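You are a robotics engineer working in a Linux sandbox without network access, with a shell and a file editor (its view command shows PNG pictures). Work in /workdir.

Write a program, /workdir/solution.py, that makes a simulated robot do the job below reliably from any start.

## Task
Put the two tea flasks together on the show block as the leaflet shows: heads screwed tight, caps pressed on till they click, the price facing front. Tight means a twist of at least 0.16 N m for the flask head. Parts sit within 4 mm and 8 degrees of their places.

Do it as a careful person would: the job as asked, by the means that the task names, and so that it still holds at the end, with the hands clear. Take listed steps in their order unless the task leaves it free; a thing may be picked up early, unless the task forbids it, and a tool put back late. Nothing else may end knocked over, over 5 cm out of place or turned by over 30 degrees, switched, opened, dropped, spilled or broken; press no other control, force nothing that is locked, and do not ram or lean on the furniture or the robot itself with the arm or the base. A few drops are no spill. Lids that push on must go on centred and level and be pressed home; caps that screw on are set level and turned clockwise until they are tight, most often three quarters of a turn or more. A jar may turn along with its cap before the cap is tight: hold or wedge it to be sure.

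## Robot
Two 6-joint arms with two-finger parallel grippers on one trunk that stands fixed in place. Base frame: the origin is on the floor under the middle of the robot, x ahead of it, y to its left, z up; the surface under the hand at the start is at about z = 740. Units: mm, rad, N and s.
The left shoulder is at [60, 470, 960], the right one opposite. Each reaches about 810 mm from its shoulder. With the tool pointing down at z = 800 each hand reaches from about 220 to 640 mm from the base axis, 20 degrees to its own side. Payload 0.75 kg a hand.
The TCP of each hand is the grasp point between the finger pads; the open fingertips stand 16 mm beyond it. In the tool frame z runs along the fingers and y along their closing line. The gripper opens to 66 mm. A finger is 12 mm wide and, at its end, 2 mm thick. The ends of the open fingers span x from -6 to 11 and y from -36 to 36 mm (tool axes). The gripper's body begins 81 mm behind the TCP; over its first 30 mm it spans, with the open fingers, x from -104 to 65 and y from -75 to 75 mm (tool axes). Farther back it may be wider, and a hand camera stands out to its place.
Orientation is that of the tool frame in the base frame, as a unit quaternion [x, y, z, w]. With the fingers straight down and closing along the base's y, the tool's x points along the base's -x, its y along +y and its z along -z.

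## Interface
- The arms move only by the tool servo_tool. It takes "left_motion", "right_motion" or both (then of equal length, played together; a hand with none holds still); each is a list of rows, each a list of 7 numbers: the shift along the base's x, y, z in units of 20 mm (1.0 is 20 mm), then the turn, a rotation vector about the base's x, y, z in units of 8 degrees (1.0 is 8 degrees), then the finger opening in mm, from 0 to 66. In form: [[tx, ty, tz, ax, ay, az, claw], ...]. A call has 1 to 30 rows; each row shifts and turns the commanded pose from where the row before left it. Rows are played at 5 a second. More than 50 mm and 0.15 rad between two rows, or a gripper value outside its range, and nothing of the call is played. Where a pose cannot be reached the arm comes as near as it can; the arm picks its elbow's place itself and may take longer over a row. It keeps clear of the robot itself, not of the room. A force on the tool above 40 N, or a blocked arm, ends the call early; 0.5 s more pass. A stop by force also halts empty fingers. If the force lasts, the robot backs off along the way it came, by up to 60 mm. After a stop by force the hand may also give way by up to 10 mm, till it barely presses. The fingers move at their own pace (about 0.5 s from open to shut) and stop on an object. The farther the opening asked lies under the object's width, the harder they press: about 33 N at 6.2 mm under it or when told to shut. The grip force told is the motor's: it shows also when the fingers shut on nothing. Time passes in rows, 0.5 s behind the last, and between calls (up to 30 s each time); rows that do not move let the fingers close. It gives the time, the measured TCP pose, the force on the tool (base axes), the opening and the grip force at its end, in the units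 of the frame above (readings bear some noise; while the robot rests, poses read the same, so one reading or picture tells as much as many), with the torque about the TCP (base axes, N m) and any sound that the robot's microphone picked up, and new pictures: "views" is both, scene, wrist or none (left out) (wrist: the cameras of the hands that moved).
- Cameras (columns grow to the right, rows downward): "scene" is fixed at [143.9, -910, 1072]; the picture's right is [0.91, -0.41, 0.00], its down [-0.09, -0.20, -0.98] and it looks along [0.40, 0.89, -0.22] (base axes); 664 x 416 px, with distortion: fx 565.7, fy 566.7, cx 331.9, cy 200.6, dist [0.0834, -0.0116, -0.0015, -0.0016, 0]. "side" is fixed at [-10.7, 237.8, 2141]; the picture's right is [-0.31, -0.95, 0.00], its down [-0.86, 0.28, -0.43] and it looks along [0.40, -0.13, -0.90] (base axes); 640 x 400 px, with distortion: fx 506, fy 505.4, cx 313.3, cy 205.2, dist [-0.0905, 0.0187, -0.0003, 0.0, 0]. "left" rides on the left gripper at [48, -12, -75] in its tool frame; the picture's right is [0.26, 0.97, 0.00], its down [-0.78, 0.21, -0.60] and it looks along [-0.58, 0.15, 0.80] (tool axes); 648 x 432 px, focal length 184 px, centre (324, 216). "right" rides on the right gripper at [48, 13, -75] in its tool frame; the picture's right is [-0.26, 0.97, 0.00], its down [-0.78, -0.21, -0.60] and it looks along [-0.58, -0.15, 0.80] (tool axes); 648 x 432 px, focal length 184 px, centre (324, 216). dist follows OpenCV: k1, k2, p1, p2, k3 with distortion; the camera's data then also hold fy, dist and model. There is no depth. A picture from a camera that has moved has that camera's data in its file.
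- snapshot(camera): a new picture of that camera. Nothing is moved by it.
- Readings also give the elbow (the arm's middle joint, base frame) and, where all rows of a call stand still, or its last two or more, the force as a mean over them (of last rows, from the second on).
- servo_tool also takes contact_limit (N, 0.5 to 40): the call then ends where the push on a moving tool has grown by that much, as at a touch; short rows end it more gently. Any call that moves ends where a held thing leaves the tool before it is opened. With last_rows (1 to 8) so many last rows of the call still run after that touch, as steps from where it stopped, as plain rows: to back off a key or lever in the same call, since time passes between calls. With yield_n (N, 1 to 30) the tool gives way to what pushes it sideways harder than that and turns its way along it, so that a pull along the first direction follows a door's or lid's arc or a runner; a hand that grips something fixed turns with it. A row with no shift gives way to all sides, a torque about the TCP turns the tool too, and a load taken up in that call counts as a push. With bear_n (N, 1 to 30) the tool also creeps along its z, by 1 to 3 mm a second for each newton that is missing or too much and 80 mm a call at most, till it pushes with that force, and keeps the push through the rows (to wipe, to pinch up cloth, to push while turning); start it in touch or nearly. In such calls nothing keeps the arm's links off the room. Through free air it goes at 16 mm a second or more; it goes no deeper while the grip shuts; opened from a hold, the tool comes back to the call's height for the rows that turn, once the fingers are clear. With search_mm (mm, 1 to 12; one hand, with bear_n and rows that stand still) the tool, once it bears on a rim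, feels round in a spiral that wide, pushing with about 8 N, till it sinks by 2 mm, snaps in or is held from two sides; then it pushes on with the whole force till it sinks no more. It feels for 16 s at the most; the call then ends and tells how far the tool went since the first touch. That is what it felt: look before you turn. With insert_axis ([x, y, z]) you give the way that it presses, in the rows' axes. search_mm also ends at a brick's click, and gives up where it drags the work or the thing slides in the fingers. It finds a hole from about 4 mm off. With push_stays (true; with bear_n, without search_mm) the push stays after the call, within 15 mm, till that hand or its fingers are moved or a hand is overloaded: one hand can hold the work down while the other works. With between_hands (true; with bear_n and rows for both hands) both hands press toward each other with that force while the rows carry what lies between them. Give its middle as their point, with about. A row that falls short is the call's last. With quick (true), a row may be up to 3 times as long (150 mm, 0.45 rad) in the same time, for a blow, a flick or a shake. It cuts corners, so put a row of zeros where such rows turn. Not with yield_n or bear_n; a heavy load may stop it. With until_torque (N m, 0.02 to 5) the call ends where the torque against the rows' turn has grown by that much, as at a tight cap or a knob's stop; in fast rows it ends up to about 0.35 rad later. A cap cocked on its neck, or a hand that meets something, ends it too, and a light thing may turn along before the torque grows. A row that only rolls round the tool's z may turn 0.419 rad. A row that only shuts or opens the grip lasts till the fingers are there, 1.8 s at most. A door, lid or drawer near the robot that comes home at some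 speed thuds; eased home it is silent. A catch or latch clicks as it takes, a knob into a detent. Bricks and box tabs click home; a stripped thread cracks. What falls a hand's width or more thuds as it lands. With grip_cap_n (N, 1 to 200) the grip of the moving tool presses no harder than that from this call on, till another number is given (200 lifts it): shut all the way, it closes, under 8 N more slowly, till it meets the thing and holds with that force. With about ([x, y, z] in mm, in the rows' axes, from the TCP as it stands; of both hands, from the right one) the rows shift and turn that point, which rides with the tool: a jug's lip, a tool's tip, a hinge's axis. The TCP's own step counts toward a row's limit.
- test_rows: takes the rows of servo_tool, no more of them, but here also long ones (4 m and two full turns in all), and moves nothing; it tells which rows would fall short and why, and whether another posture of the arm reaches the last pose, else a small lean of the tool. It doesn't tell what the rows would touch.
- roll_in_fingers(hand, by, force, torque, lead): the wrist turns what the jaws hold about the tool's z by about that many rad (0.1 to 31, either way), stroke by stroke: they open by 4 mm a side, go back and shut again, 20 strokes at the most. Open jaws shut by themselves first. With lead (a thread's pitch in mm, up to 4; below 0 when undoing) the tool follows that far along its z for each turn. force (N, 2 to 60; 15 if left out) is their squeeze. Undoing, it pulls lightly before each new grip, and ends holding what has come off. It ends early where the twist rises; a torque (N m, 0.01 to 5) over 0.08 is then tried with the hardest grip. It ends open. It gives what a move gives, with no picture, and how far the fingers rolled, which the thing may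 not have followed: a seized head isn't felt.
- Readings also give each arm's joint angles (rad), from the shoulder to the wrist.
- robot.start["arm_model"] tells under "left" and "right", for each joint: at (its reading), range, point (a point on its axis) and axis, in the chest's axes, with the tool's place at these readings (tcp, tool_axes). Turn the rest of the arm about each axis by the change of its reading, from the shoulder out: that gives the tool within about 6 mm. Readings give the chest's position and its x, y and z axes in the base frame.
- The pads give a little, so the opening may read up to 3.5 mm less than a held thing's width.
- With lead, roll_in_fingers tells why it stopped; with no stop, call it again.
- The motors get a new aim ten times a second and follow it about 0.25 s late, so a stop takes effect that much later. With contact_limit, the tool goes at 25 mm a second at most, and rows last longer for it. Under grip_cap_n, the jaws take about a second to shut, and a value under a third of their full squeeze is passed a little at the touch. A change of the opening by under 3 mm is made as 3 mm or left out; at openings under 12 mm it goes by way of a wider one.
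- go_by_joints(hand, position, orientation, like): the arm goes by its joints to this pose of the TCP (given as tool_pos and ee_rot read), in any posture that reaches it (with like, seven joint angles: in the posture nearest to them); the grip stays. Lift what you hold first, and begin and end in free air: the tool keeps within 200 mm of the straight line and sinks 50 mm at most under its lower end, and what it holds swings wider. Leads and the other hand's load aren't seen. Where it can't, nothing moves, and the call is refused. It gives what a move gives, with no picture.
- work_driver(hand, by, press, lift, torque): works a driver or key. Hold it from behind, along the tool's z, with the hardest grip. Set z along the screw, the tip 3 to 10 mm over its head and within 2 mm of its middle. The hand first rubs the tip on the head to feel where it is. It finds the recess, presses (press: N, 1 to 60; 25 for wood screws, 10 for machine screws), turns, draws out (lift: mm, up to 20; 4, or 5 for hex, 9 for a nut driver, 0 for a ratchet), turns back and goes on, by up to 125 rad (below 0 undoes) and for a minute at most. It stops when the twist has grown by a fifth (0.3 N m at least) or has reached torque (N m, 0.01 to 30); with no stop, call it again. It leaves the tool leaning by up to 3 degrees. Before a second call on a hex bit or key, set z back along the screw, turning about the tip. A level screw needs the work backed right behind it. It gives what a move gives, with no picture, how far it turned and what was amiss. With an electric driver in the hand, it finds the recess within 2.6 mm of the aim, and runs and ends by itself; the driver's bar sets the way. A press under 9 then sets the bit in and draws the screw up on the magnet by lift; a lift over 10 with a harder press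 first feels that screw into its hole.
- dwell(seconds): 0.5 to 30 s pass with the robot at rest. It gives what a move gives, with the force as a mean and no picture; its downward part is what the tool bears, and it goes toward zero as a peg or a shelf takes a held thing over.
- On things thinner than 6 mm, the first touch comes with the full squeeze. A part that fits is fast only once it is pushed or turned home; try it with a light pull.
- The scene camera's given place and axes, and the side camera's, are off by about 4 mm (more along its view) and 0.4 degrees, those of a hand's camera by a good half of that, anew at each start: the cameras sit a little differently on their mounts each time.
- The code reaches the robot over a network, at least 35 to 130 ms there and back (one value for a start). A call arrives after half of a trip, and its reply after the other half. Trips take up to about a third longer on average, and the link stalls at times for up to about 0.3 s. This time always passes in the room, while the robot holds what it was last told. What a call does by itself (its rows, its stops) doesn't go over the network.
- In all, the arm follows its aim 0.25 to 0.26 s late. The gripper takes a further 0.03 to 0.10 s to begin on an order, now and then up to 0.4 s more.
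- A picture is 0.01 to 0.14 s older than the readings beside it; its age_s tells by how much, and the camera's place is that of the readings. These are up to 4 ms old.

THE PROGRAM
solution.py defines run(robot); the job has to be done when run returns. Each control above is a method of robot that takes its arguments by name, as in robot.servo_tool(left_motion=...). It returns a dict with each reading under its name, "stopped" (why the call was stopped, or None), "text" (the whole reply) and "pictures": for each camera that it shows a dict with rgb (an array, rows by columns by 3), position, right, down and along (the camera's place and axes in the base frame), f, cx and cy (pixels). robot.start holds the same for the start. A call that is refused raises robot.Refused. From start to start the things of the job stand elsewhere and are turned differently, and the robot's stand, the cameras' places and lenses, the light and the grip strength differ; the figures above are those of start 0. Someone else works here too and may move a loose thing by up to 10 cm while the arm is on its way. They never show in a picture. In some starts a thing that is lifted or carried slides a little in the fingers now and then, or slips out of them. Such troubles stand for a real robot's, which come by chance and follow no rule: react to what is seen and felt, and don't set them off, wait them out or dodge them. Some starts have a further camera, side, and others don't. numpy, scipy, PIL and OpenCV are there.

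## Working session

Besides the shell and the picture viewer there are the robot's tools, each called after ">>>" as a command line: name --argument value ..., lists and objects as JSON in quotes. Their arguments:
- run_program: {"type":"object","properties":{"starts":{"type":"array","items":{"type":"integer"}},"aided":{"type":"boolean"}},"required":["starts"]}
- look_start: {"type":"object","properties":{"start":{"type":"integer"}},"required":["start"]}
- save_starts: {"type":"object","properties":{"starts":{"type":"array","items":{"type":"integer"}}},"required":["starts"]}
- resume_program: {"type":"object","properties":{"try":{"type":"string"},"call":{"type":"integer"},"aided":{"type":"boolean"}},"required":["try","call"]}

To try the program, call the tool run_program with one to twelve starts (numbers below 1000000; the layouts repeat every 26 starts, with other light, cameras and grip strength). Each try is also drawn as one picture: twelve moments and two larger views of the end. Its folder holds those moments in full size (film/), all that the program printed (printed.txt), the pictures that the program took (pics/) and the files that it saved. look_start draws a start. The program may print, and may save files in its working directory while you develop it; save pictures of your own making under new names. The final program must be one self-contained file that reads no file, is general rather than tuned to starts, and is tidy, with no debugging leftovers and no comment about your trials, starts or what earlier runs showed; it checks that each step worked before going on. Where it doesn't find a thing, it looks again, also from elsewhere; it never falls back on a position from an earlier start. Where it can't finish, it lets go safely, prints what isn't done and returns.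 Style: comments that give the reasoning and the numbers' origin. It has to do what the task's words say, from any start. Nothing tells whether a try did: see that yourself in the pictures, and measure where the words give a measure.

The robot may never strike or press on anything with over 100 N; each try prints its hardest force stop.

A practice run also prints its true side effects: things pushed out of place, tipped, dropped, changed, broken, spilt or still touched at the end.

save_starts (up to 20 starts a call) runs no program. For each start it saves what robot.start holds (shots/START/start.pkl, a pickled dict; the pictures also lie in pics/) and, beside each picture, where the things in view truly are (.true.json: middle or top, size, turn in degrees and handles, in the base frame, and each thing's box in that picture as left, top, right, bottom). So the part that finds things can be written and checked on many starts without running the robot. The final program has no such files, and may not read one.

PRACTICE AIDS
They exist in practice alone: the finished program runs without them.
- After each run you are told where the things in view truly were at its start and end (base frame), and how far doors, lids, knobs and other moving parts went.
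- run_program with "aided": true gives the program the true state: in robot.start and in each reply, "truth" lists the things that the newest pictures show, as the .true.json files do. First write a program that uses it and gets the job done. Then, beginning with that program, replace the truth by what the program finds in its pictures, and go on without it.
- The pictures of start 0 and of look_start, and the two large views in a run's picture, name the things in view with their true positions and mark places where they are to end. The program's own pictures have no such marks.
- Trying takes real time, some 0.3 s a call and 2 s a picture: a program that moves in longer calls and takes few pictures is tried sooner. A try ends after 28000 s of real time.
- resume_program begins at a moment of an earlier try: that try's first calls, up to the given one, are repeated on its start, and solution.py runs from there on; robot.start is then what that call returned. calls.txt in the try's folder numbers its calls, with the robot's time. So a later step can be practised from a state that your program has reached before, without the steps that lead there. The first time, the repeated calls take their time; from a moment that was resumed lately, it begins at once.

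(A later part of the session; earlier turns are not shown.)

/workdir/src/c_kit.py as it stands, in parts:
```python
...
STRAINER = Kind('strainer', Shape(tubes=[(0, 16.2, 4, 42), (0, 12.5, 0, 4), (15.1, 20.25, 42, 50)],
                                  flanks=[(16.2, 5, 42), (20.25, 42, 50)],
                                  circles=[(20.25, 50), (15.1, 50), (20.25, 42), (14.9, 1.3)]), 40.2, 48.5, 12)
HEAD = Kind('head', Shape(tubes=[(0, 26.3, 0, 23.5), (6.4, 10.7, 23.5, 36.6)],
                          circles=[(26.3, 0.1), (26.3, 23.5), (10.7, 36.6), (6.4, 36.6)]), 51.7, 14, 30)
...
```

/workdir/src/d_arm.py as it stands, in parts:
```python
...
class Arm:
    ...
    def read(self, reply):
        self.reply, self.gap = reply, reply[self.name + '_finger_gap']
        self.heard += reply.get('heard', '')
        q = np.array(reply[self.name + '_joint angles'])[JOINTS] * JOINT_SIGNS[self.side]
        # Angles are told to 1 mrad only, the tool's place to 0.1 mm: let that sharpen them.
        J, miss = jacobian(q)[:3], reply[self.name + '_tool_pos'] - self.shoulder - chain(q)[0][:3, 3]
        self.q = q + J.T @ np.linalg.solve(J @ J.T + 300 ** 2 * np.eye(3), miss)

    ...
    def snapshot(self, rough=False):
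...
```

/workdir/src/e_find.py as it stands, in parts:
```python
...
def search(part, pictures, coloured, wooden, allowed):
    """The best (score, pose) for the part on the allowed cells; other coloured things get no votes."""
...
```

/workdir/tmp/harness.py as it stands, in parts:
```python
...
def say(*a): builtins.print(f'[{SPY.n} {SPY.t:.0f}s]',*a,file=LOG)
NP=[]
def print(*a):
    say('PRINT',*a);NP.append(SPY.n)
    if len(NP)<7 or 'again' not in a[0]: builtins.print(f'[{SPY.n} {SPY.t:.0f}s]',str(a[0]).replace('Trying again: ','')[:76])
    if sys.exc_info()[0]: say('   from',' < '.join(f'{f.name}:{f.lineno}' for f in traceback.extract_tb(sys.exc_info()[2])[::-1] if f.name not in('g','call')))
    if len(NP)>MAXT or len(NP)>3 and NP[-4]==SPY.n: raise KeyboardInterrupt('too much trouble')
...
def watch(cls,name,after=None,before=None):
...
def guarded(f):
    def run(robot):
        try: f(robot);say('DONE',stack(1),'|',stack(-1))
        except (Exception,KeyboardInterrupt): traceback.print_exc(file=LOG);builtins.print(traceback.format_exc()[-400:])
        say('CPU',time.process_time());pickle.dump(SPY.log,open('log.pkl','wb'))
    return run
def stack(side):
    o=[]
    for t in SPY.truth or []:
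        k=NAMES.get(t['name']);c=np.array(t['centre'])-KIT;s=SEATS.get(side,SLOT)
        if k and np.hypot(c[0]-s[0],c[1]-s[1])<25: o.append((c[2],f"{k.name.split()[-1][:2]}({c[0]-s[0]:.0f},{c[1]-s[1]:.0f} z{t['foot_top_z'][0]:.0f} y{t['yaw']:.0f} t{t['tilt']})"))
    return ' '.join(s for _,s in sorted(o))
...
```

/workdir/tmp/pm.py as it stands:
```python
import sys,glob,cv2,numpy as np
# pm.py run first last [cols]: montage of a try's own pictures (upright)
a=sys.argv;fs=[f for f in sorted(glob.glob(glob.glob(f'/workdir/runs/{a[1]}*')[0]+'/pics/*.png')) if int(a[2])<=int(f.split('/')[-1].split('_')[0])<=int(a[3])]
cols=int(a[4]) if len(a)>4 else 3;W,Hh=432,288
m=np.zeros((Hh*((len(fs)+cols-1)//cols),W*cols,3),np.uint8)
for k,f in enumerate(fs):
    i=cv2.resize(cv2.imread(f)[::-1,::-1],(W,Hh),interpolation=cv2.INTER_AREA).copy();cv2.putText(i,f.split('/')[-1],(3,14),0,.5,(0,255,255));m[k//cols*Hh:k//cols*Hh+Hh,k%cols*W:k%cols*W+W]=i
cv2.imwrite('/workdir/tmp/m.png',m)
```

View /workdir/runs/043_start307/film.png

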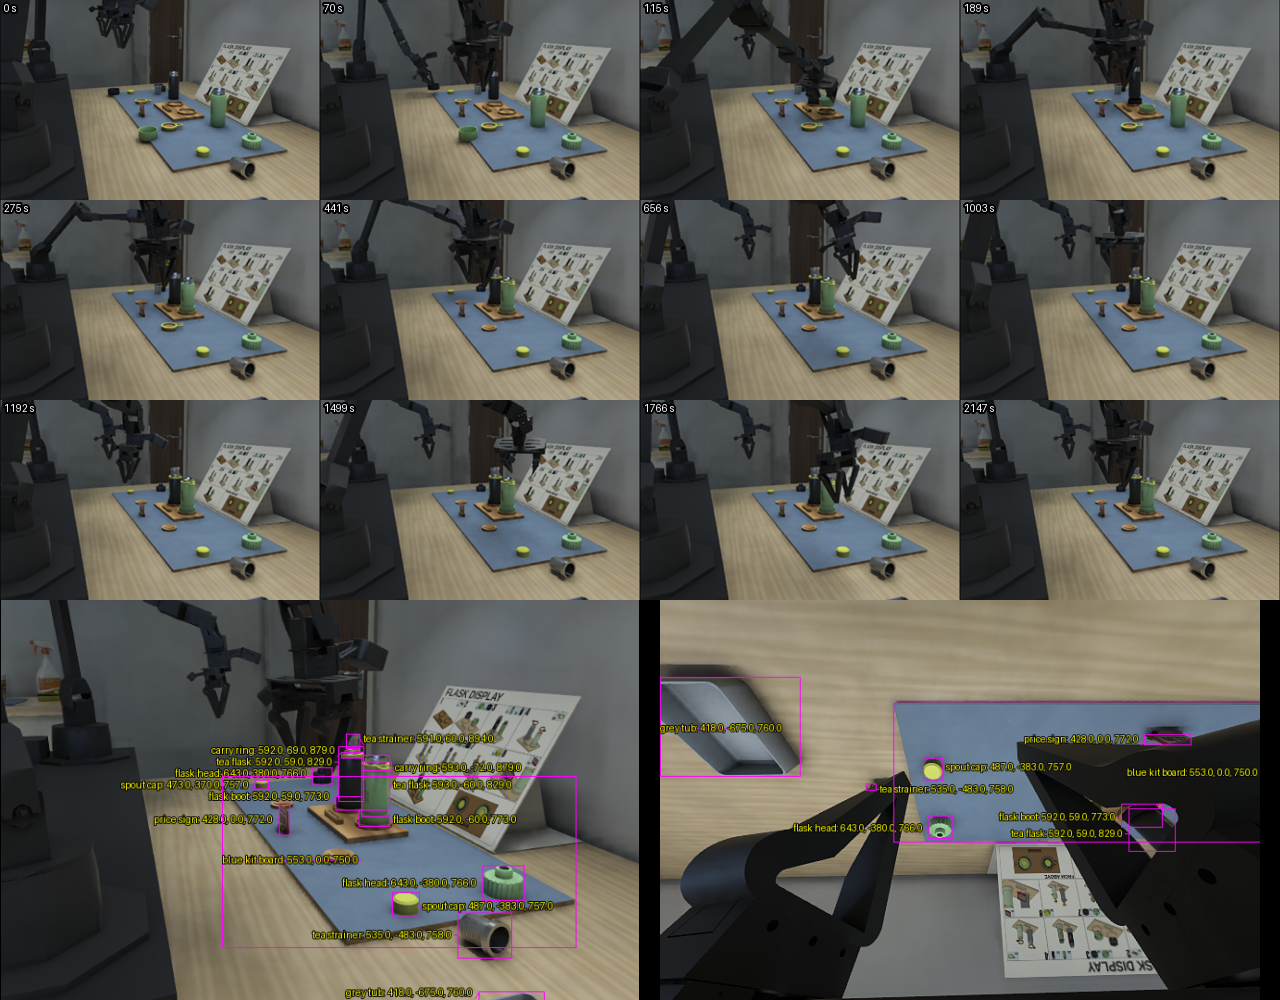

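```bash
cd /workdir; awk '$2>395 && $2<520' runs/043_start307/calls.txt | tr '\n' ';' | cut -c1-3000; echo; ls runs/043_start307/pics | grep png | tr '\n' ' ' | cut -c1-2500
```

```text
230 395.5 s servo_tool;231 399.2 s servo_tool;232 400.0 s go_by_joints;233 401.0 s servo_tool;234 401.0 s snapshot;235 405.8 s servo_tool;236 405.8 s snapshot;237 414.9 s servo_tool;238 414.9 s snapshot;239 425.8 s servo_tool;240 425.9 s snapshot;241 441.1 s servo_tool;242 441.2 s snapshot;243 455.8 s servo_tool;244 455.9 s snapshot;245 469.5 s servo_tool;246 469.6 s snapshot;247 481.3 s servo_tool;248 482.1 s go_by_joints;249 483.1 s servo_tool;250 483.2 s snapshot;251 491.2 s servo_tool;252 491.3 s snapshot;253 500.7 s servo_tool;254 500.8 s snapshot;255 509.9 s servo_tool;256 510.7 s go_by_joints;

000_left.png 000_right.png 000_scene.png 000_side.png 005_left.png 007_left.png 010_left.png 012_left.png 017_right.png 020_right.png 022_right.png 025_right.png 030_left.png 032_left.png 037_left.png 043_left.png 046_left.png 048_left.png 051_left.png 054_left.png 057_left.png 063_right.png 065_right.png 069_right.png 073_right.png 076_right.png 078_right.png 084_right.png 090_right.png 093_right.png 097_right.png 100_right.png 105_left.png 107_left.png 112_left.png 118_left.png 121_left.png 123_left.png 128_left.png 133_left.png 135_left.png 137_left.png 141_left.png 145_right.png 148_right.png 150_right.png 154_right.png 157_right.png 159_right.png 161_right.png 163_right.png 167_right.png 173_left.png 175_left.png 178_left.png 182_left.png 186_left.png 188_left.png 190_left.png 192_left.png 194_left.png 197_left.png 203_right.png 205_right.png 212_right.png 216_right.png 220_right.png 222_right.png 224_right.png 227_right.png 229_right.png 233_right.png 237_left.png 239_left.png 242_left.png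 248_left.png 250_left.png 252_left.png 254_left.png 256_left.png 260_left.png 262_left.png 268_left.png 270_left.png 273_left.png 275_left.png 278_left.png 280_left.png 283_left.png 287_right.png 289_right.png 292_right.png 297_left.png 303_left.png 305_left.png 308_left.png 310_left.png 312_left.png 315_left.png 317_left.png 321_right.png 324_right.png 326_right.png 328_right.png 333_left.png 339_left.png 341_left.png 344_left.png 346_left.png 348_left.png 351_left.png 353_left.png 357_right.png 359_right.png 362_right.png 364_right.png 368_left.png 371_left.png 373_left.png 375_left.png 377_left.png 379_left.png 382_left.png 384_left.png 388_right.png 390_right.png 393_right.png 395_right.png 399_left.png 406_left.png 408_left.png 410_left.png 412_left.png 414_left.png 417_left.png 419_left.png 423_right.png 425_right.png 427_right.png 430_right.png 432_right.png 434_right.png 437_right.png 441_left.png 443_left.png 448_left.png 451_left.png 453_left.png 455_left.png 457_left.png 459_left.png 461_left.png 464_left.png 466_left.png 470_right.png 472_right.png 474_right.png 476_right.png 479_right.png 481_right.png 483_right.png 488_left.png 494_left.png 496_left.png 498_left.png 500_left.png 502_left.png 504_left.png 507_left.png 511_right.png 513_right.png 515_right.png 517_right.png 519_right.png 522_right.png 524_right.png 528_right.png 534_left.png 536_left.png 538_left.png 541_left.png 543_left.png 545_left.png 547_left.png 551_right.png 553_right.png 555_rig
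```

```bash
cd /workdir; python3 tmp/pm.py 043_start307 186 222 3; cp tmp/m.png tmp/m1.png; sed -n 175,232p runs/043_start307/calls.txt | tr '\n' ';'
```

```text
175 307.6 s servo_tool;176 307.6 s snapshot;177 310.2 s servo_tool;178 311.4 s servo_tool;179 312.6 s servo_tool;180 313.8 s servo_tool;181 315.6 s servo_tool;182 315.7 s snapshot;183 317.0 s servo_tool;184 319.4 s servo_tool;185 321.4 s servo_tool;186 321.5 s snapshot;187 328.6 s servo_tool;188 331.6 s servo_tool;189 331.7 s snapshot;190 333.8 s servo_tool;191 333.9 s snapshot;192 336.4 s servo_tool;193 336.5 s snapshot;194 337.8 s servo_tool;195 341.3 s servo_tool;196 341.4 s snapshot;197 343.4 s servo_tool;198 343.5 s snapshot;199 344.6 s servo_tool;200 347.0 s servo_tool;201 347.1 s snapshot;202 352.1 s servo_tool;203 352.9 s go_by_joints;204 357.5 s servo_tool;205 357.6 s snapshot;206 359.5 s servo_tool;207 359.6 s snapshot;208 360.8 s servo_tool;209 362.4 s servo_tool;210 362.5 s snapshot;211 364.0 s servo_tool;212 365.2 s servo_tool;213 367.8 s servo_tool;214 370.8 s servo_tool;215 370.8 s snapshot;216 376.5 s servo_tool;217 376.5 s snapshot;218 378.7 s servo_tool;219 378.8 s snapshot;220 381.5 s servo_tool;221 381.6 s snapshot;222 386.2 s servo_tool;223 386.3 s snapshot;224 387.5 s servo_tool;225 389.7 s servo_tool;226 389.7 s snapshot;227 391.6 s servo_tool;228 391.6 s snapshot;229 392.9 s servo_tool;230 395.5 s servo_tool;231 399.2 s servo_tool;232 400.0 s go_by_joints;
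```

View /workdir/tmp/m1.png

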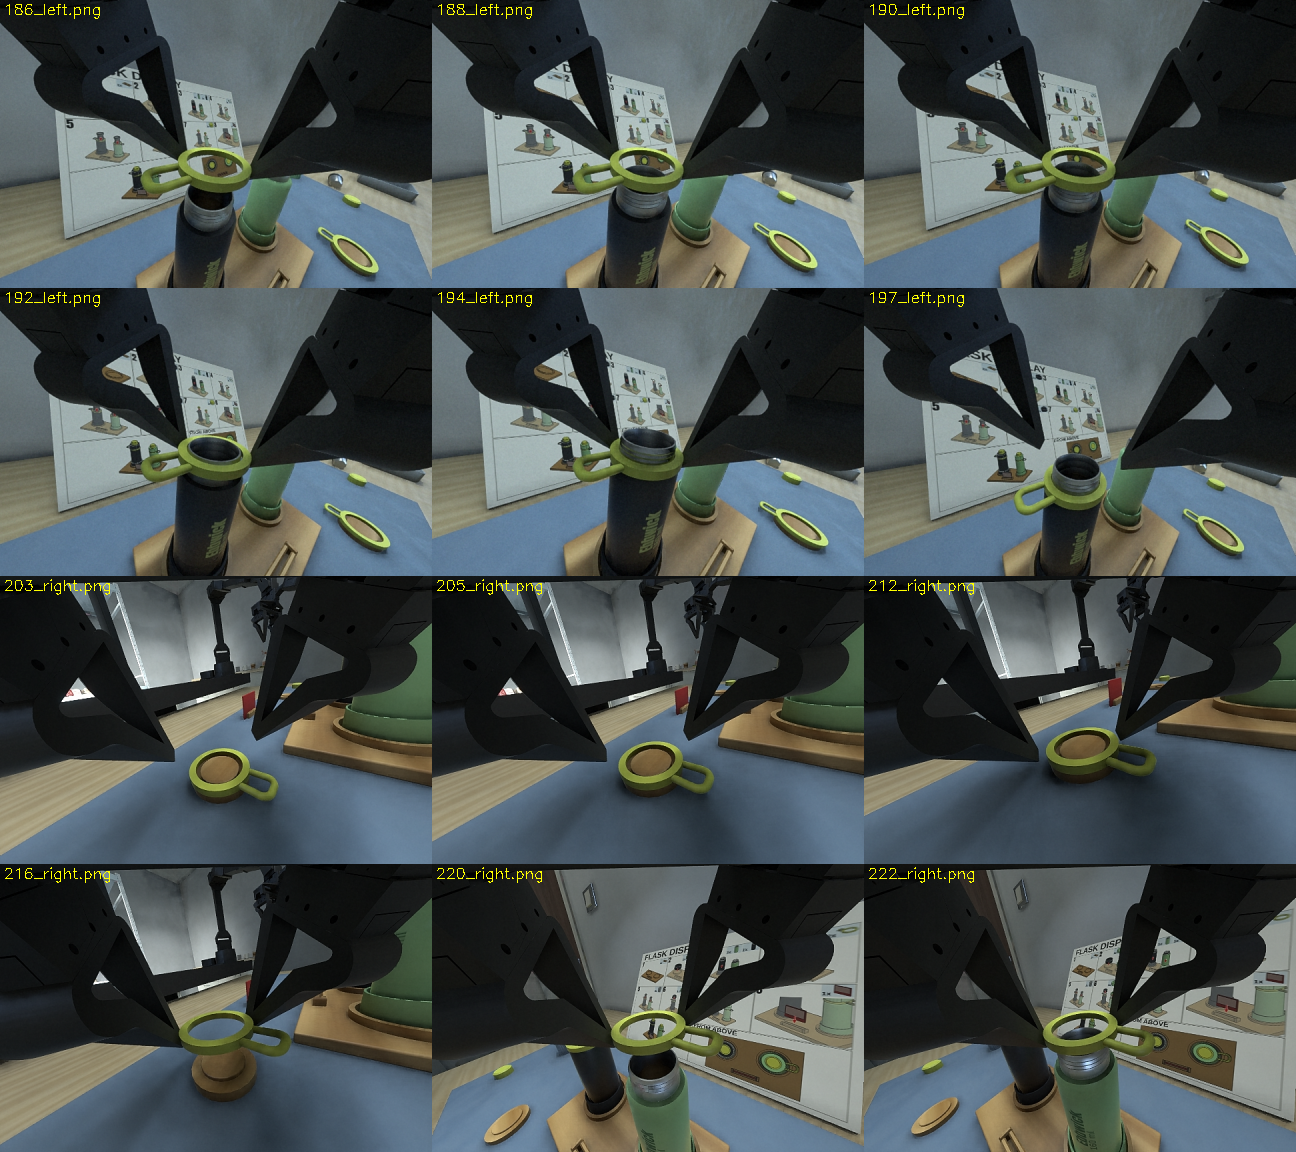

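```bash
cd /workdir; python3 tmp/pm.py 043_start307 237 273 3; cp tmp/m.png tmp/m1.png
```

```text
(no output)
```

View /workdir/tmp/m1.png

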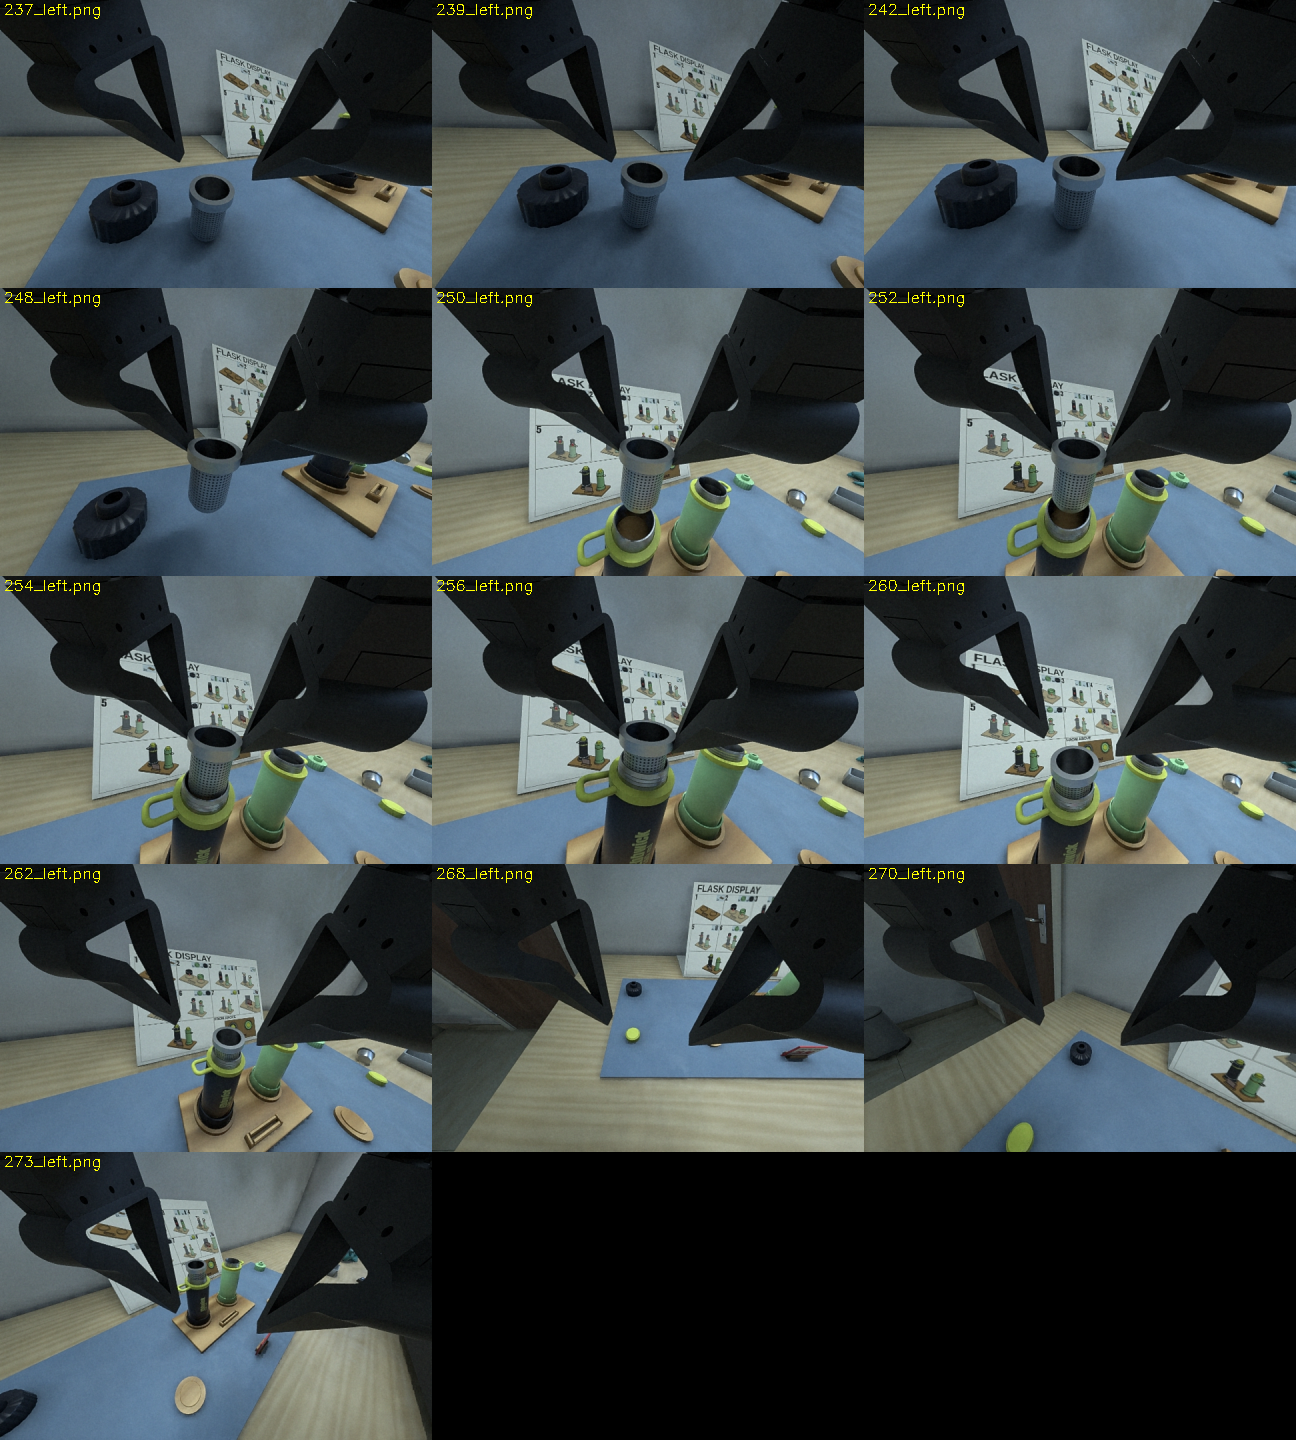

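```bash
cd /workdir; cat tmp/harness.py; cat tmp/ed.py; ls tmp | tr '\n' ' '
```

```text
# dev harness: loads the sources, logs fits as pictures
import glob,pickle,time,sys,json,os,traceback,builtins
for _f in sorted(glob.glob('/workdir/src/[a-z]_*.py')): exec(compile(open(_f).read(),_f,'exec'))
np.set_printoptions(precision=1,suppress=True,linewidth=170)
NAMES={'flask boot':BOOT,'tea flask':FLASK,'carry ring':RING,'tea strainer':STRAINER,'flask head':HEAD,'spout cap':CAP,'price sign':SIGN}
class Spy:
    def __init__(s,robot,n=0): s.r=robot;s.start=robot.start;s.Refused=robot.Refused;s.n=n;s.log=[];s.truth=robot.start.get('truth');s.t=0;s.pics=0
    def __getattr__(s,name):
        def call(**k):
            r=getattr(s.r,name)(**k);s.n+=1;s.t=r.get('time_s',s.t);s.pics+=name=='snapshot'
            if r.get('truth'): s.truth=r['truth']
            s.log.append((s.n,name,k,{a:b for a,b in r.items() if a not in('pictures','text')}))
            odd=[(a,b) for a,b in r.items() if a not in s.start and 'allow a turn' not in a and 'mean force' not in a and 'stopped in' not in a and a not in('truth','taken','stops so far')]
            if odd or r['stopped']: say('   !',name,r['stopped'],odd)
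            return r
        return call
SPY=None;KIT=None;FITS={};BEST=(0,None)
LOG=open('dev.txt','w',buffering=1)
def say(*a): builtins.print(f'[{SPY.n} {SPY.t:.0f}s]',*a,file=LOG)
NP=[]
def print(*a):
    say('PRINT',*a);NP.append(SPY.n)
    if len(NP)<7 or 'again' not in a[0]: builtins.print(f'[{SPY.n} {SPY.t:.0f}s]',str(a[0]).replace('Trying again: ','')[:76])
    if sys.exc_info()[0]: say('   from',' < '.join(f'{f.name}:{f.lineno}' for f in traceback.extract_tb(sys.exc_info()[2])[::-1] if f.name not in('g','call')))
    if len(NP)>MAXT or len(NP)>3 and NP[-4]==SPY.n: raise KeyboardInterrupt('too much trouble')
MAXT=12
def overlay(tag,pad=25):
    if BEST[1] is None or id(BEST[1]) not in FITS: return
    fit=FITS[id(BEST[1])][0];e=fit.edges[0];p=e.picture
    if not len(e.uv): return
    uv=p.project(apply(fit.move@inv(fit.placed),e.points))
    lo=np.maximum(uv.min(0)-pad,0).astype(int);hi=np.minimum(uv.max(0)+pad,p.size).astype(int);sc=min(4,420/max(hi-lo))
    im=p.rgb[lo[1]:hi[1],lo[0]:hi[0],::-1];im=np.clip(255*(im/max(np.percentile(im,98),60)*.85)**.7,0,255).astype(np.uint8)
    im=cv2.resize(im,None,fx=sc,fy=sc,interpolation=cv2.INTER_CUBIC)
    for (u,v),k in zip((uv-lo+.5)*sc,fit.supports[0]): cv2.circle(im,(int(u),int(v)),1,(255,0,255) if k>.3 else (0,0,255),-1)
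    im=im[::-1,::-1].copy();cv2.putText(im,f'{SPY.n} {tag} {BEST[0]:.2f}',(3,14),0,.45,(0,255,255))
    os.makedirs('fits',exist_ok=True);cv2.imwrite(f'fits/{SPY.n:04d}_{len(os.listdir("fits")):03d}.jpg',im)
_init=Fit.__init__
def _fi(s,pictures,bodies,others,about,free,stages=((6,False),(3,False)),start=None):
    global LAST
    _E=Edges.__init__;seen=[]
    def E(e,p,b,*a,**k): seen.append(b[0].T);_E(e,p,b,*a,**k)
    Edges.__init__=E
    try: _init(s,pictures,bodies,others,about,free,stages,start)
    finally: Edges.__init__=_E
    s.placed=seen[-1]@np.linalg.inv(bodies[0].T);LAST=s
Fit.__init__=_fi
_judge=judge;NJ=0
def judge(*a,**k):
    global NJ
    r=_judge(*a,**k);FITS[id(r[1])]=(LAST,r[1]);NJ+=1;return r
_best=best_of
def best_of(*a,**k):
    global BEST
    BEST=_best(*a,**k);return BEST
def true_of(part):
    if part is None or part.T is None: return ''
    c=apply(part.T,part.kind.height/2*EZ+(10.5*EX if part.kind is RING else 0))
    o=[(np.array(t['centre'])-KIT,t) for t in SPY.truth or [] if NAMES.get(t['name']) is part.kind]
    if not o: return f'at {c}'
    p,t=min(o,key=lambda x:np.linalg.norm(x[0]-c))
    return f"e-t {c-p} tilt {lean(part.T)/DEG:.0f}/{t['tilt']}"+(f" yaw {heading(part.T[:3,0])/DEG:.0f}/{t['yaw']:.0f}" if not part.kind.round else '')+f" z{t['foot_top_z'][0]:.0f}"
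def watch(cls,name,after=None,before=None):
    f=getattr(cls,name)
    def g(s,*a,**k):
        global NJ
        if before: before(s,*a,**k)
        n=SPY.n;r='raised';j=NJ
        try: r=f(s,*a,**k);return r
        finally:
            if after: after(s,r,(SPY.n-n,NJ-j),*a,**k)
    setattr(cls,name,g)
def sc(n): return f'{BEST[0]:.2f}/{n[1]}'
def _cl(s,r,n,part,*a,**k): overlay(part.name);say(' rest',part.name,r,sc(n),true_of(part))
def _se(s,r,n,part,*a,**k): overlay('seated');say(' seated',part.name,r,sc(n),BEST[1] is not None and (BEST[1][:3,3]-s.goal(part)[:3,3],round(lean(BEST[1])/DEG,1)),stack(part.side))
def _ch(s,r,n,arm,*a,**k): s.things();overlay('held');say(' held',r or '',sc(n),f'gap {arm.gap} pad',apply(inv(arm.in_hand),PAD),true_of(arm.held))
def _st(s,r,n,T,point=PAD,*a,**k): n[0] and say('  settle',n[0],apply(T,point)-apply(s.tool(),point),twist(T,s.tool())[3:]/DEG)
def _sl(s,r,n,ring,*a): overlay('loop');say(' loop',r,sc(n),true_of(ring))
def _sk(s,r,n,arm,part,stance,angle,press): say(f' stroke {angle/DEG:.0f} press {press} ->',r if r=='raised' else f'{r/DEG:.0f}',f'sunk {part.sunk:.1f}','F',round(max([np.linalg.norm(x[3][arm.name+'_contact_force']) for x in SPY.log[-n[0]:] if x[1]!='snapshot'] or [0])),stack(part.side))
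def _ds(s,r,n,head,*a): overlay('depth');say(' depth',r,sc(n),f'sunk {head.sunk:.1f}',stack(head.side))
def _in(s,r,n,arm,point): r!='raised' and say(' inspect',arm.name,r.eye-point,f'{r.support:.2f}')
def _ts(s,r,n,*a): say(' stance',r if r=='raised' else (np.array(r[:3])/DEG,r[3][0]*10))
def _pl(s,r,n,arm,part,goal): r and r!='raised' and say(' plan',arm.name,part.name,'to',goal[:3,3],f'cost {r[0]:.1f} tilt {np.arccos(-r[1][2,2])/DEG:.0f} world tilt {np.arccos(-(r[2]@r[1])[2,2])/DEG:.0f} az {heading((r[2]@r[1])[:3,1])/DEG-90:.0f}',r[3]*10)
def _sp(s,r,n,part,*a): say(' spot',part.name,r,sc(n),true_of(part))
def _lk(s,r,n,arm,*a,**k):
    FITS.clear()
    if r!='raised' and (r.support<.5 or np.abs(arm.x[18:21]).max()>1.3): say("  look",f"{r.support:.2f}",arm.x[18:21])
def _adv(s,part): checkpoint(s);say('==',part.name,'placed' if part.placed else '',[a.name for a in s.arms.values() if a.held],'pics',SPY.pics)
watch(Room,'confirm',_cl);watch(Hands,'check_held',_ch);watch(Arm,'settle',_st);watch(Job,'seated',_se);watch(Job,'see_loop',_sl)
watch(Job,'depth_seen',_ds);watch(Room,'inspect',_in);watch(Job,'review',before=lambda s:(checkpoint(s),say('== review')));watch(Job,'stroke',_sk);watch(Job,'turning_stance',_ts);watch(Hands,'plan',_pl);watch(Room,'spot',_sp);watch(Room,'look',_lk);watch(Job,'advance',before=_adv)
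watch(Room,'watch_block',lambda s,r,n,arm,p:say(' block',f'{LAST.support:.2f}',apply(s.block,(0,0,0)),heading(s.block[:3,0])/DEG,[(np.array(t['centre'])-KIT,t['yaw']) for t in SPY.truth or [] if t['name']=='show block']))
def checkpoint(job):
    st=dict(n=SPY.n,KIT=KIT,parts={p.name:{a:b for a,b in vars(p).items() if a not in('kind','shape')} for p in job.parts.values()},platform=job.platform.T,block=job.block,leaflet=job.leaflet.T,
      arms={k:{a:(b.name if isinstance(b,Part) else b) for a,b in vars(m).items() if a not in('robot','reply')} for k,m in job.arms.items()})
    os.makedirs('ck',exist_ok=True);pickle.dump(st,open(f'ck/{SPY.n}.pkl','wb'))
def restore(robot,run,n):
    global SPY,KIT
    st=pickle.load(open(glob.glob(f'/workdir/runs/{run}*/ck/{n}.pkl')[0],'rb'));SPY=Spy(robot,st['n']);KIT=st['KIT'];job=Job(SPY,np.eye(4));by={p.name:p for p in job.parts.values()}
    for n,d in st['parts'].items(): vars(by[n]).update(d)
    job.platform.T=st['platform'];job.block=st['block'];job.leaflet=Body(easel(3),st.get('leaflet',pose()))
    for k,d in st['arms'].items(): vars(job.arms[k]).update(d);job.arms[k].held=by.get(d['held'])
    job.survey=lambda:None
    return job
REAL_RUN=run
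def whole(robot):
    global SPY,KIT
    SPY=Spy(robot)
    sg=[t for t in robot.start.get('truth',[]) if t['name']=='price sign']
    KIT=np.array([sg[0]['centre'][0]+147.5,sg[0]['centre'][1],0]) if sg else np.zeros(3)
    REAL_RUN(SPY)
def guarded(f):
    def run(robot):
        try: f(robot);say('DONE',stack(1),'|',stack(-1))
        except (Exception,KeyboardInterrupt): traceback.print_exc(file=LOG);builtins.print(traceback.format_exc()[-400:])
        say('CPU',time.process_time());pickle.dump(SPY.log,open('log.pkl','wb'))
    return run
def stack(side):
    o=[]
    for t in SPY.truth or []:
        k=NAMES.get(t['name']);c=np.array(t['centre'])-KIT;s=SEATS.get(side,SLOT)
        if k and np.hypot(c[0]-s[0],c[1]-s[1])<25: o.append((c[2],f"{k.name.split()[-1][:2]}({c[0]-s[0]:.0f},{c[1]-s[1]:.0f} z{t['foot_top_z'][0]:.0f} y{t['yaw']:.0f} t{t['tilt']})"))
    return ' '.join(s for _,s in sorted(o))
watch(Room,'recheck',lambda s,r,n,part,*a:n[1]>30 and say(' recheck',part.name,n[1],part.T is not None and true_of(part)))
def sub(f,old,new):
    s=open(f).read(); assert s.count(old)>=1,(f,old); open(f,'w').write(s.replace(old,new))
def between(f,a,b,new):
    s=open(f).read(); i=s.index(a); j=s.index(b,i) if b else len(s); open(f,'w').write(s[:i]+new+s[j:])
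A,B,C,D,E,F,G,H=['/workdir/src/'+n+'.py' for n in('a_geom','b_vision','c_kit','d_arm','e_find','f_room','g_hands','h_job')]
__pycache__ all.py b4.pkl b5.pkl b6.pkl blk.py bundle.py cam.py dev.py dev_old.py e1.py e2.py e3.py e4.py e5.py e6.py e60.py e61.py e62.py e63.py e64.py e65.py e_old.py ed.py final_040.py final_043.py fm.py g_old.py harness.py ins.py jumps.py kin.py lib0.py lines.pkl loops m.png m1.png m2.png mb.png mock.py mont.py mr.png ms.png o.txt o1.txt o2.txt ov.py pm.py sg.py signtest.py strokes.py sv.py sv_old.py t1.py t10.py t11.py t12.py t13.py t14.py t15.py t16.py t17.py t18.py t19.py t2.py t20.py t20_old.py t21.py t22.py t23.py t24.py t25.py t26.py t27.py t28.py t29.py t3.py t30.py t31.py t32.py t33.py t34.py t35.py t36.py t37.py t38.py t39.py t4.py t40.py t41.py t42.py t43.py t44.py t45.py t46.py t47.py t48.py t49.py t5.py t50.py t51.py t52.py t53.py t54.py t55.py t56.py t57.py t58.pkl t58.py t59.py t6.py t60.py t61.py t7.py t70.py t71.pkl t71.py t72.py t73.py t74.py t75.py t76.py t77.py t78.py t79.py t8.py t80.py t81.py t82.py t83.py t9.py v1.py 
```

```bash
cd /workdir; python3 - <<'E'
import cv2,numpy as np
ims=[]
for n in (252,254,256,260):
    i=cv2.imread(f'runs/043_start307/pics/{n}_left.png')[::-1,::-1]
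    c=i[200:420,220:420]
    ims.append(cv2.resize(c,None,fx=2,fy=2,interpolation=cv2.INTER_CUBIC))
cv2.imwrite('tmp/m2.png',np.hstack(ims))
E
grep -h -i "strainer" runs/042_*/dev.txt | grep -i "lower\|over\|height" | head -60
```

```text
(no output)
```

View /workdir/tmp/m2.png

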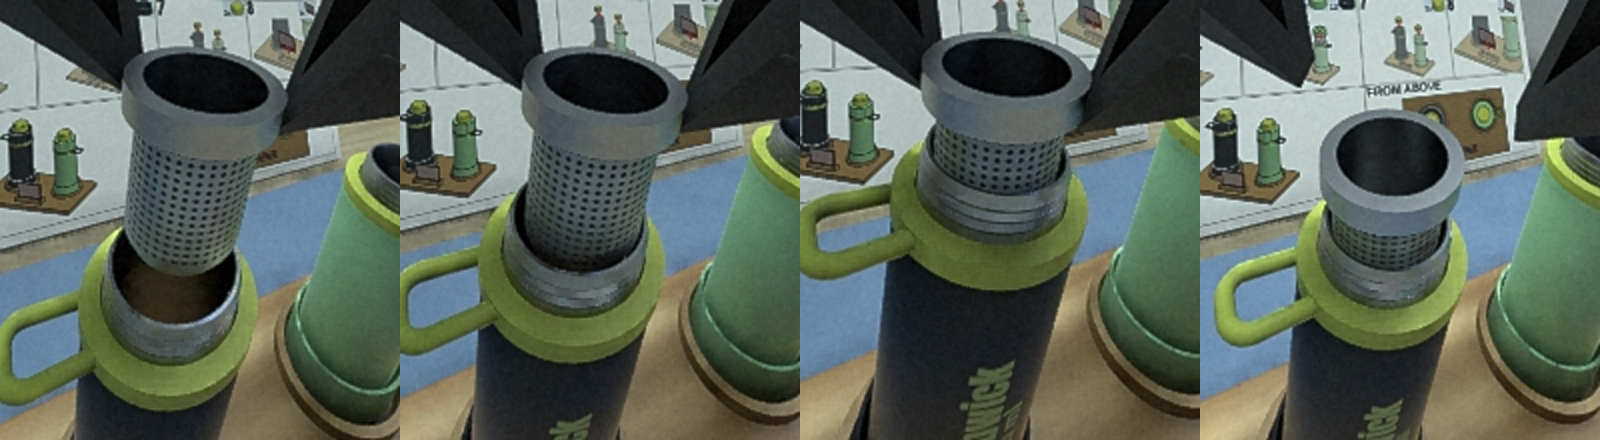

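```bash
cd /workdir; ls -d runs/*/dev.txt | wc -l; python3 - <<'E'
import glob,re
rows=[]
for f in sorted(glob.glob('runs/0[234]*/dev.txt')):
    L=open(f).read().split('\n')
    for i,l in enumerate(L):
        if 'seated' in l and 'strainer' in l:
            j=i-1
            hs=[]
            while j>0 and '==' not in L[j]:
                if ' held' in L[j]: hs.append(L[j])
                j-=1
            if hs:
                m=re.search(r'e-t (\[.*?\]) tilt (\S+) z(\d+)',hs[0])
                if m: rows.append((int(m.group(3))-852,f.split('/')[1],m.group(1),m.group(2),l.split('strainer')[1][:14],len(hs)))
rows.sort(reverse=True)
import collections
print(sorted(collections.Counter(r[0] for r in rows).items()))
for r in rows[:30]: print(r)
E
```

```text
129
[(0, 2), (1, 2), (2, 5), (3, 32), (4, 53), (5, 32), (6, 18), (7, 6), (8, 2), (9, 2), (12, 1), (29, 2), (31, 3), (32, 2), (33, 3), (34, 1), (35, 2), (36, 3), (42, 1)]
(42, '032_start120', '[ 14.3 -10.4 -34.5]', '3/1', ' True 0.47/12 ', 8)
(36, '028_start62', '[-2.2 -2.   0.5]', '0/1', ' True 0.79/1 (', 5)
(36, '028_start58', '[-0.7  0.5 -0.6]', '0/0', ' True 0.77/1 (', 4)
(36, '028_start55', '[-0.8 -2.2 -1.2]', '0/0', ' True 0.75/1 (', 5)
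(35, '028_start62', '[-2.8  0.6 -0.2]', '1/0', ' True 0.85/1 (', 5)
(35, '028_start56', '[-0.4  0.8 -1.3]', '1/0', ' True 0.80/1 (', 4)
(34, '028_start56', '[-0.  -1.4 -1.5]', '0/0', ' True 0.76/1 (', 4)
(33, '028_start54', '[-0.7  0.6 -0.7]', '0/1', ' True 0.77/1 (', 3)
(33, '028_start52', '[-1.4  0.4 -1.1]', '1/0', ' True 0.80/1 (', 3)
(33, '028_start52', '[-0.9 -1.6 -0.7]', '1/0', ' True 0.80/1 (', 3)
(32, '028_start59', '[-0.1 -2.6 -1.2]', '0/0', ' True 0.78/1 (', 4)
(32, '028_start57', '[-2.4  0.3 -0.7]', '1/1', ' True 0.77/1 (', 4)
(31, '028_start59', '[-1.6  0.6 -0.2]', '1/1', ' True 0.78/1 (', 3)
(31, '028_start57', '[-3.4  2.9  0.2]', '1/0', ' True 0.76/1 (', 3)
(31, '028_start55', '[-1.2  1.  -0.8]', '1/0', ' True 0.74/1 (', 5)
(29, '028_start58', '[-1.4 -2.1 -0.5]', '1/0', ' True 0.80/1 (', 3)
(29, '028_start54', '[-1.7 -0.9 -1.5]', '1/0', ' True 0.72/1 (', 3)
(12, '041_start150', '[-0.1 -1.1 -0.7]', '0/0', ' True 0.77/1 (', 7)
(9, '031_start86', '[-0.9 -2.3 -1.1]', '0/1', ' True 0.76/1 (', 5)
(9, '030_start89', '[-1.  -2.1 -0.7]', '1/1', ' True 0.80/1 (', 7)
(8, '037_start145', '[ 1.3  0.3 -1. ]', '1/1', ' True 0.64/1 (', 6)
(8, '032_start121', '[-1.2  1.3 -0.9]', '1/1', ' True 0.72/1 (', 6)
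(7, '037_start154', '[ 0.4 -2.1 -0.9]', '1/1', ' True 0.81/1 (', 5)
(7, '032_start124', '[ 0.4 -1.  -0.9]', '0/1', ' True 0.77/1 (', 8)
(7, '032_start123', '[-0.8 -1.3 -0.9]', '1/1', ' True 0.78/1 (', 6)
(7, '031_start79', '[-0.8 -1.6 -1.2]', '3/3', ' True 0.76/1 (', 4)
(7, '031_start119', '[-0.9 -1.  -0.3]', '1/1', ' True 0.82/1 (', 4)
(7, '030_start83', '[-1.2 -2.2 -0.9]', '1/1', ' True 0.79/1 (', 6)
(6, '042_start247', '[-1.3  0.3 -1. ]', '1/1', ' True 0.82/1 (', 5)
(6, '042_start233', '[-0.7  1.9 -0.6]', '0/1', ' True 0.79/1 (', 6)
```

```bash
cd /workdir; cat > solution.py <<'E'
exec(open('/workdir/tmp/harness.py').read())
def _stop(s,part):
    if part.kind is STRAINER and part.side<0 or part.kind is HEAD or NP: raise KeyboardInterrupt('enough')
watch(Job,'advance',before=_stop)
def _lo(s,r,n,arm,lined_up,height,wiggle=0): say('  lower',height,wiggle,'->',r,'F',arm.reply[arm.name+'_contact_force'],stack(arm.side))
watch(Job,'lower',_lo)
run=guarded(whole)
E
```

```text
(no output)
```

>>> run_program --starts '[307]' --aided true

```text
start 307: the program ran to its end; ended at 352 s after 209 calls; force stops 0; side effects: none; picture: runs/044_start307/film.png
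truly, at the start (base frame, mm): flask boot middle [390.0, 398.0, 761.0], turned -1.0 degrees; tea flask middle [643.0, 200.0, 813.0], turned -90.0 degrees; tea strainer middle [603.0, 312.0, 773.0], turned 55.0 degrees; carry ring middle [484.0, 175.0, 759.0], turned 0.0 degrees; flask boot middle [386.0, -218.0, 761.0], turned 152.0 degrees; tea flask middle [643.0, -200.0, 813.0], turned -90.0 degrees; tea strainer middle [535.0, -483.0, 758.0], turned -174.0 degrees; carry ring middle [484.0, -175.0, 759.0], turned 0.0 degrees; price sign middle [428.0, 0.0, 772.0], turned -90.0 degrees; flask head middle [643.0, 380.0, 766.0], turned -90.0 degrees; spout cap middle [473.0, 370.0, 757.0], turned -90.0 degrees; flask head middle [643.0, -380.0, 766.0], turned -90.0 degrees; spout cap middle [487.0, -383.0, 757.0], turned -179.0 degrees; blue kit board middle [553.0, 0.0, 750.0], turned -90.0 degrees; show block middle [575.0, 0.0, 760.0], turned -90.0 degrees
truly, at the end (base frame, mm): flask boot middle [590.0, 60.0, 773.0], turned -31.0 degrees; tea flask middle [590.0, 60.0, 829.0], turned -100.0 degrees; tea strainer middle [590.0, 61.0, 877.0], turned 54.0 degrees; carry ring middle [590.0, 71.0, 879.0], turned 91.0 degrees; flask boot middle [591.0, -59.0, 773.0], turned 153.0 degrees; tea flask middle [591.0, -59.0, 829.0], turned -70.0 degrees; tea strainer middle [535.0, -483.0, 758.0], turned -174.0 degrees; carry ring middle [590.0, -70.0, 879.0], turned -90.0 degrees; price sign middle [428.0, 0.0, 772.0], turned -90.0 degrees; flask head middle [643.0, 380.0, 766.0], turned -90.0 degrees; spout cap middle [473.0, 370.0, 757.0], turned -90.0 degrees; flask head middle [643.0, -380.0, 766.0], turned -90.0 degrees; spout cap middle [487.0, -383.0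, 757.0], turned -179.0 degrees; show block middle [576.0, 0.0, 760.0], turned -90.0 degrees; blue kit board middle [553.0, 0.0, 750.0], turned -90.0 degrees; flask leaflet middle [838.0, -22.0, 873.0], turned -91.0 degrees
/workdir/src/h_job.py", line 425, in work
    self.advance(part)
    ~~~~~~~~~~~~^^^^^^
  File "<string>", line 67, in g
  File "solution.py", line 3, in _stop
    if part.kind is STRAINER and part.side<0 or part.kind is HEAD or NP: raise KeyboardInterrupt('enough')
                                                                         ^^^^^^^^^^^^^^^^^^^^^^^^^^^^^^^^^
KeyboardInterrupt: enough
```

```bash
cd /workdir; grep -A22 "== left strainer  \['left'\]" runs/044_start307/dev.txt | cut -c1-220; ls runs/044_start307/ck; cat > solution.py <<'E'
import numpy as np
def run(robot):
    def show(tag,r=None):
        s=robot.snapshot(camera='left')
        o=[f"{t['name'][-6:]} {np.round(t['centre'],1)} z{t['foot_top_z']} t{t['tilt']}" for t in s['truth'] if abs(t['centre'][0]-592)<25 and abs(t['centre'][1]-60)<25 and t['name'] in('tea strainer','tea flask')]
        r=r or robot.start
        print(tag,r['left_tool_pos'],r['left_contact_force'],o)
    show('start')
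    for rad in (1.5,2.5):
        a=np.linspace(0,2*np.pi,12,endpoint=False)
        p=np.vstack([[0,0],np.c_[np.cos(a),np.sin(a)]*(rad+1),[0,0],[0,0]])
        r=robot.servo_tool(left_motion=[[d[0]/20,d[1]/20,0,0,0,0,0] for d in np.diff(p,axis=0).tolist()])
        show(f'wiggle {rad}',r)
E
```

```text
[196 331s] == left strainer  ['left'] pics 70
[198 336s]  held  0.79/1 gap 39.7 pad [ 1.7  0.3 47.1] e-t [ 0.1  0.4 -1.2] tilt 1/1 z919
[198 336s]  rest left flask 0.591727808560642 0.59/1 e-t [0.1 0.4 0. ] tilt 0/0 z764
[200 339s]  held  0.81/1 gap 39.7 pad [ 1.5  0.3 47.2] e-t [ 0.4  0.1 -1.5] tilt 0/0 z896
[200 339s]  rest left flask 0.6291098218874562 0.63/1 e-t [0.9 0.4 0. ] tilt 0/0 z764
[201 342s]   settle 1 [0.3 0.4 0.1] [ 0.  -0.   0.1]
[202 342s]  held  0.81/1 gap 39.7 pad [ 1.6  0.3 47.2] e-t [-0.4  0.1 -1.6] tilt 0/0 z901
[202 342s]  rest left flask 0.6201574967849118 0.62/1 e-t [0.8 0.2 0. ] tilt 0/0 z764
[204 345s]  held  0.80/1 gap 39.7 pad [ 2.   0.4 47. ] e-t [-0.3  0.8 -1.3] tilt 0/0 z887
[204 345s]   lower 34.0 0 -> 35.08212098649426 F [4.8, -5.0, 5.2] bo(-1,-0 z760 y-31 t0) fl(-1,-0 z764 y-100 t0) ri(-1,11 z876 y90 t0) st(-1,-0 z887 y54 t0)
[206 349s]  held  0.78/1 gap 39.7 pad [ 1.8  0.4 47.1] e-t [ 0.   0.1 -0.9] tilt 0/0 z857
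[206 349s]   lower 2.5 0 -> 4.542429969954014 F [-1.3, 0.1, 4.4] bo(-1,-0 z760 y-31 t0) fl(-1,-0 z764 y-100 t0) ri(-1,11 z875 y90 t0) st(-1,1 z857 y54 t0)
[209 352s]  seated left strainer True 0.78/1 (array([-0.5,  0.6, -0.9]), np.float64(0.6)) bo(-1,-0 z760 y-31 t0) fl(-1,-0 z764 y-100 t0) st(-1,1 z852 y54 t0) ri(-1,11 z876 y91 t0)
Traceback (most recent call last):
  File "<string>", line 113, in run
  File "<string>", line 110, in whole
  File "/workdir/src/h_job.py", line 472, in run
    job.work()
    ~~~~~~~~^^
  File "/workdir/src/h_job.py", line 425, in work
    self.advance(part)
    ~~~~~~~~~~~~^^^^^^
  File "<string>", line 67, in g
102.pkl
114.pkl
125.pkl
138.pkl
153.pkl
168.pkl
182.pkl
196.pkl
22.pkl
35.pkl
47.pkl
60.pkl
76.pkl
88.pkl
```

>>> resume_program --try "043_start307" --call 223 --aided true

```text
start 307: the program ran to its end; ended at 393 s after 5 calls; force stops 0; side effects: fl body black is still touched; fl strainer black is still touched; picture: runs/045_start307/film.png
truly, at the start (base frame, mm): flask boot middle [390.0, 398.0, 761.0], turned -1.0 degrees; tea flask middle [643.0, 200.0, 813.0], turned -90.0 degrees; tea strainer middle [603.0, 312.0, 773.0], turned 55.0 degrees; carry ring middle [484.0, 175.0, 759.0], turned 0.0 degrees; flask boot middle [386.0, -218.0, 761.0], turned 152.0 degrees; tea flask middle [643.0, -200.0, 813.0], turned -90.0 degrees; tea strainer middle [535.0, -483.0, 758.0], turned -174.0 degrees; carry ring middle [484.0, -175.0, 759.0], turned 0.0 degrees; price sign middle [428.0, 0.0, 772.0], turned -90.0 degrees; flask head middle [643.0, 380.0, 766.0], turned -90.0 degrees; spout cap middle [473.0, 370.0, 757.0], turned -90.0 degrees; flask head middle [643.0, -380.0,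 766.0], turned -90.0 degrees; spout cap middle [487.0, -383.0, 757.0], turned -179.0 degrees; blue kit board middle [553.0, 0.0, 750.0], turned -90.0 degrees; show block middle [575.0, 0.0, 760.0], turned -90.0 degrees
truly, at the end (base frame, mm): flask boot middle [592.0, 59.0, 773.0], turned -30.0 degrees; tea flask middle [592.0, 58.0, 829.0], turned -97.0 degrees; tea strainer middle [592.0, 58.0, 888.0], turned 57.0 degrees; carry ring middle [592.0, 68.0, 879.0], turned 94.0 degrees; flask boot middle [592.0, -60.0, 773.0], turned 142.0 degrees; tea flask middle [593.0, -60.0, 829.0], turned -70.0 degrees; tea strainer middle [535.0, -483.0, 758.0], turned -174.0 degrees; carry ring middle [593.0, -72.0, 879.0], turned -90.0 degrees; price sign middle [428.0, 0.0, 772.0], turned -90.0 degrees; flask head middle [643.0, 380.0, 766.0], turned -90.0 degrees; spout cap middle [473.0, 370.0, 757.0], turned -90.0 degrees; flask head middle [643.0, -380.0, 766.0], turned -90.0 degrees; spout cap middle [487.0, -383.0, 757.0], turned -179.0 degrees; show block middle [576.0, 0.0, 760.0], turned -90.0 degrees; blue kit board middle [553.0, 0.0, 750.0], turned -90.0 degrees; flask leaflet middle [838.0, -22.0, 873.0], turned -91.0 degrees
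start [590.2, 48.9, 927.8] [0.6, -2.2, 7.9] [' flask [594.  57. 830.] z[763.0, 896.0] t2', 'rainer [595.  56. 895.] z[867.0, 922.0] t4']
wiggle 1.5 [590.2, 49.8, 918.2] [15.3, -12.6, 8.0] [' flask [592.  58. 829.] z[763.0, 894.0] t1', 'rainer [592.  58. 888.] z[861.0, 916.0] t5']
wiggle 2.5 [590.0, 49.6, 918.0] [16.3, -12.7, 8.2] [' flask [592.  58. 829.] z[763.0, 894.0] t1', 'rainer [592.  58. 888.] z[861.0, 916.0] t5']
```

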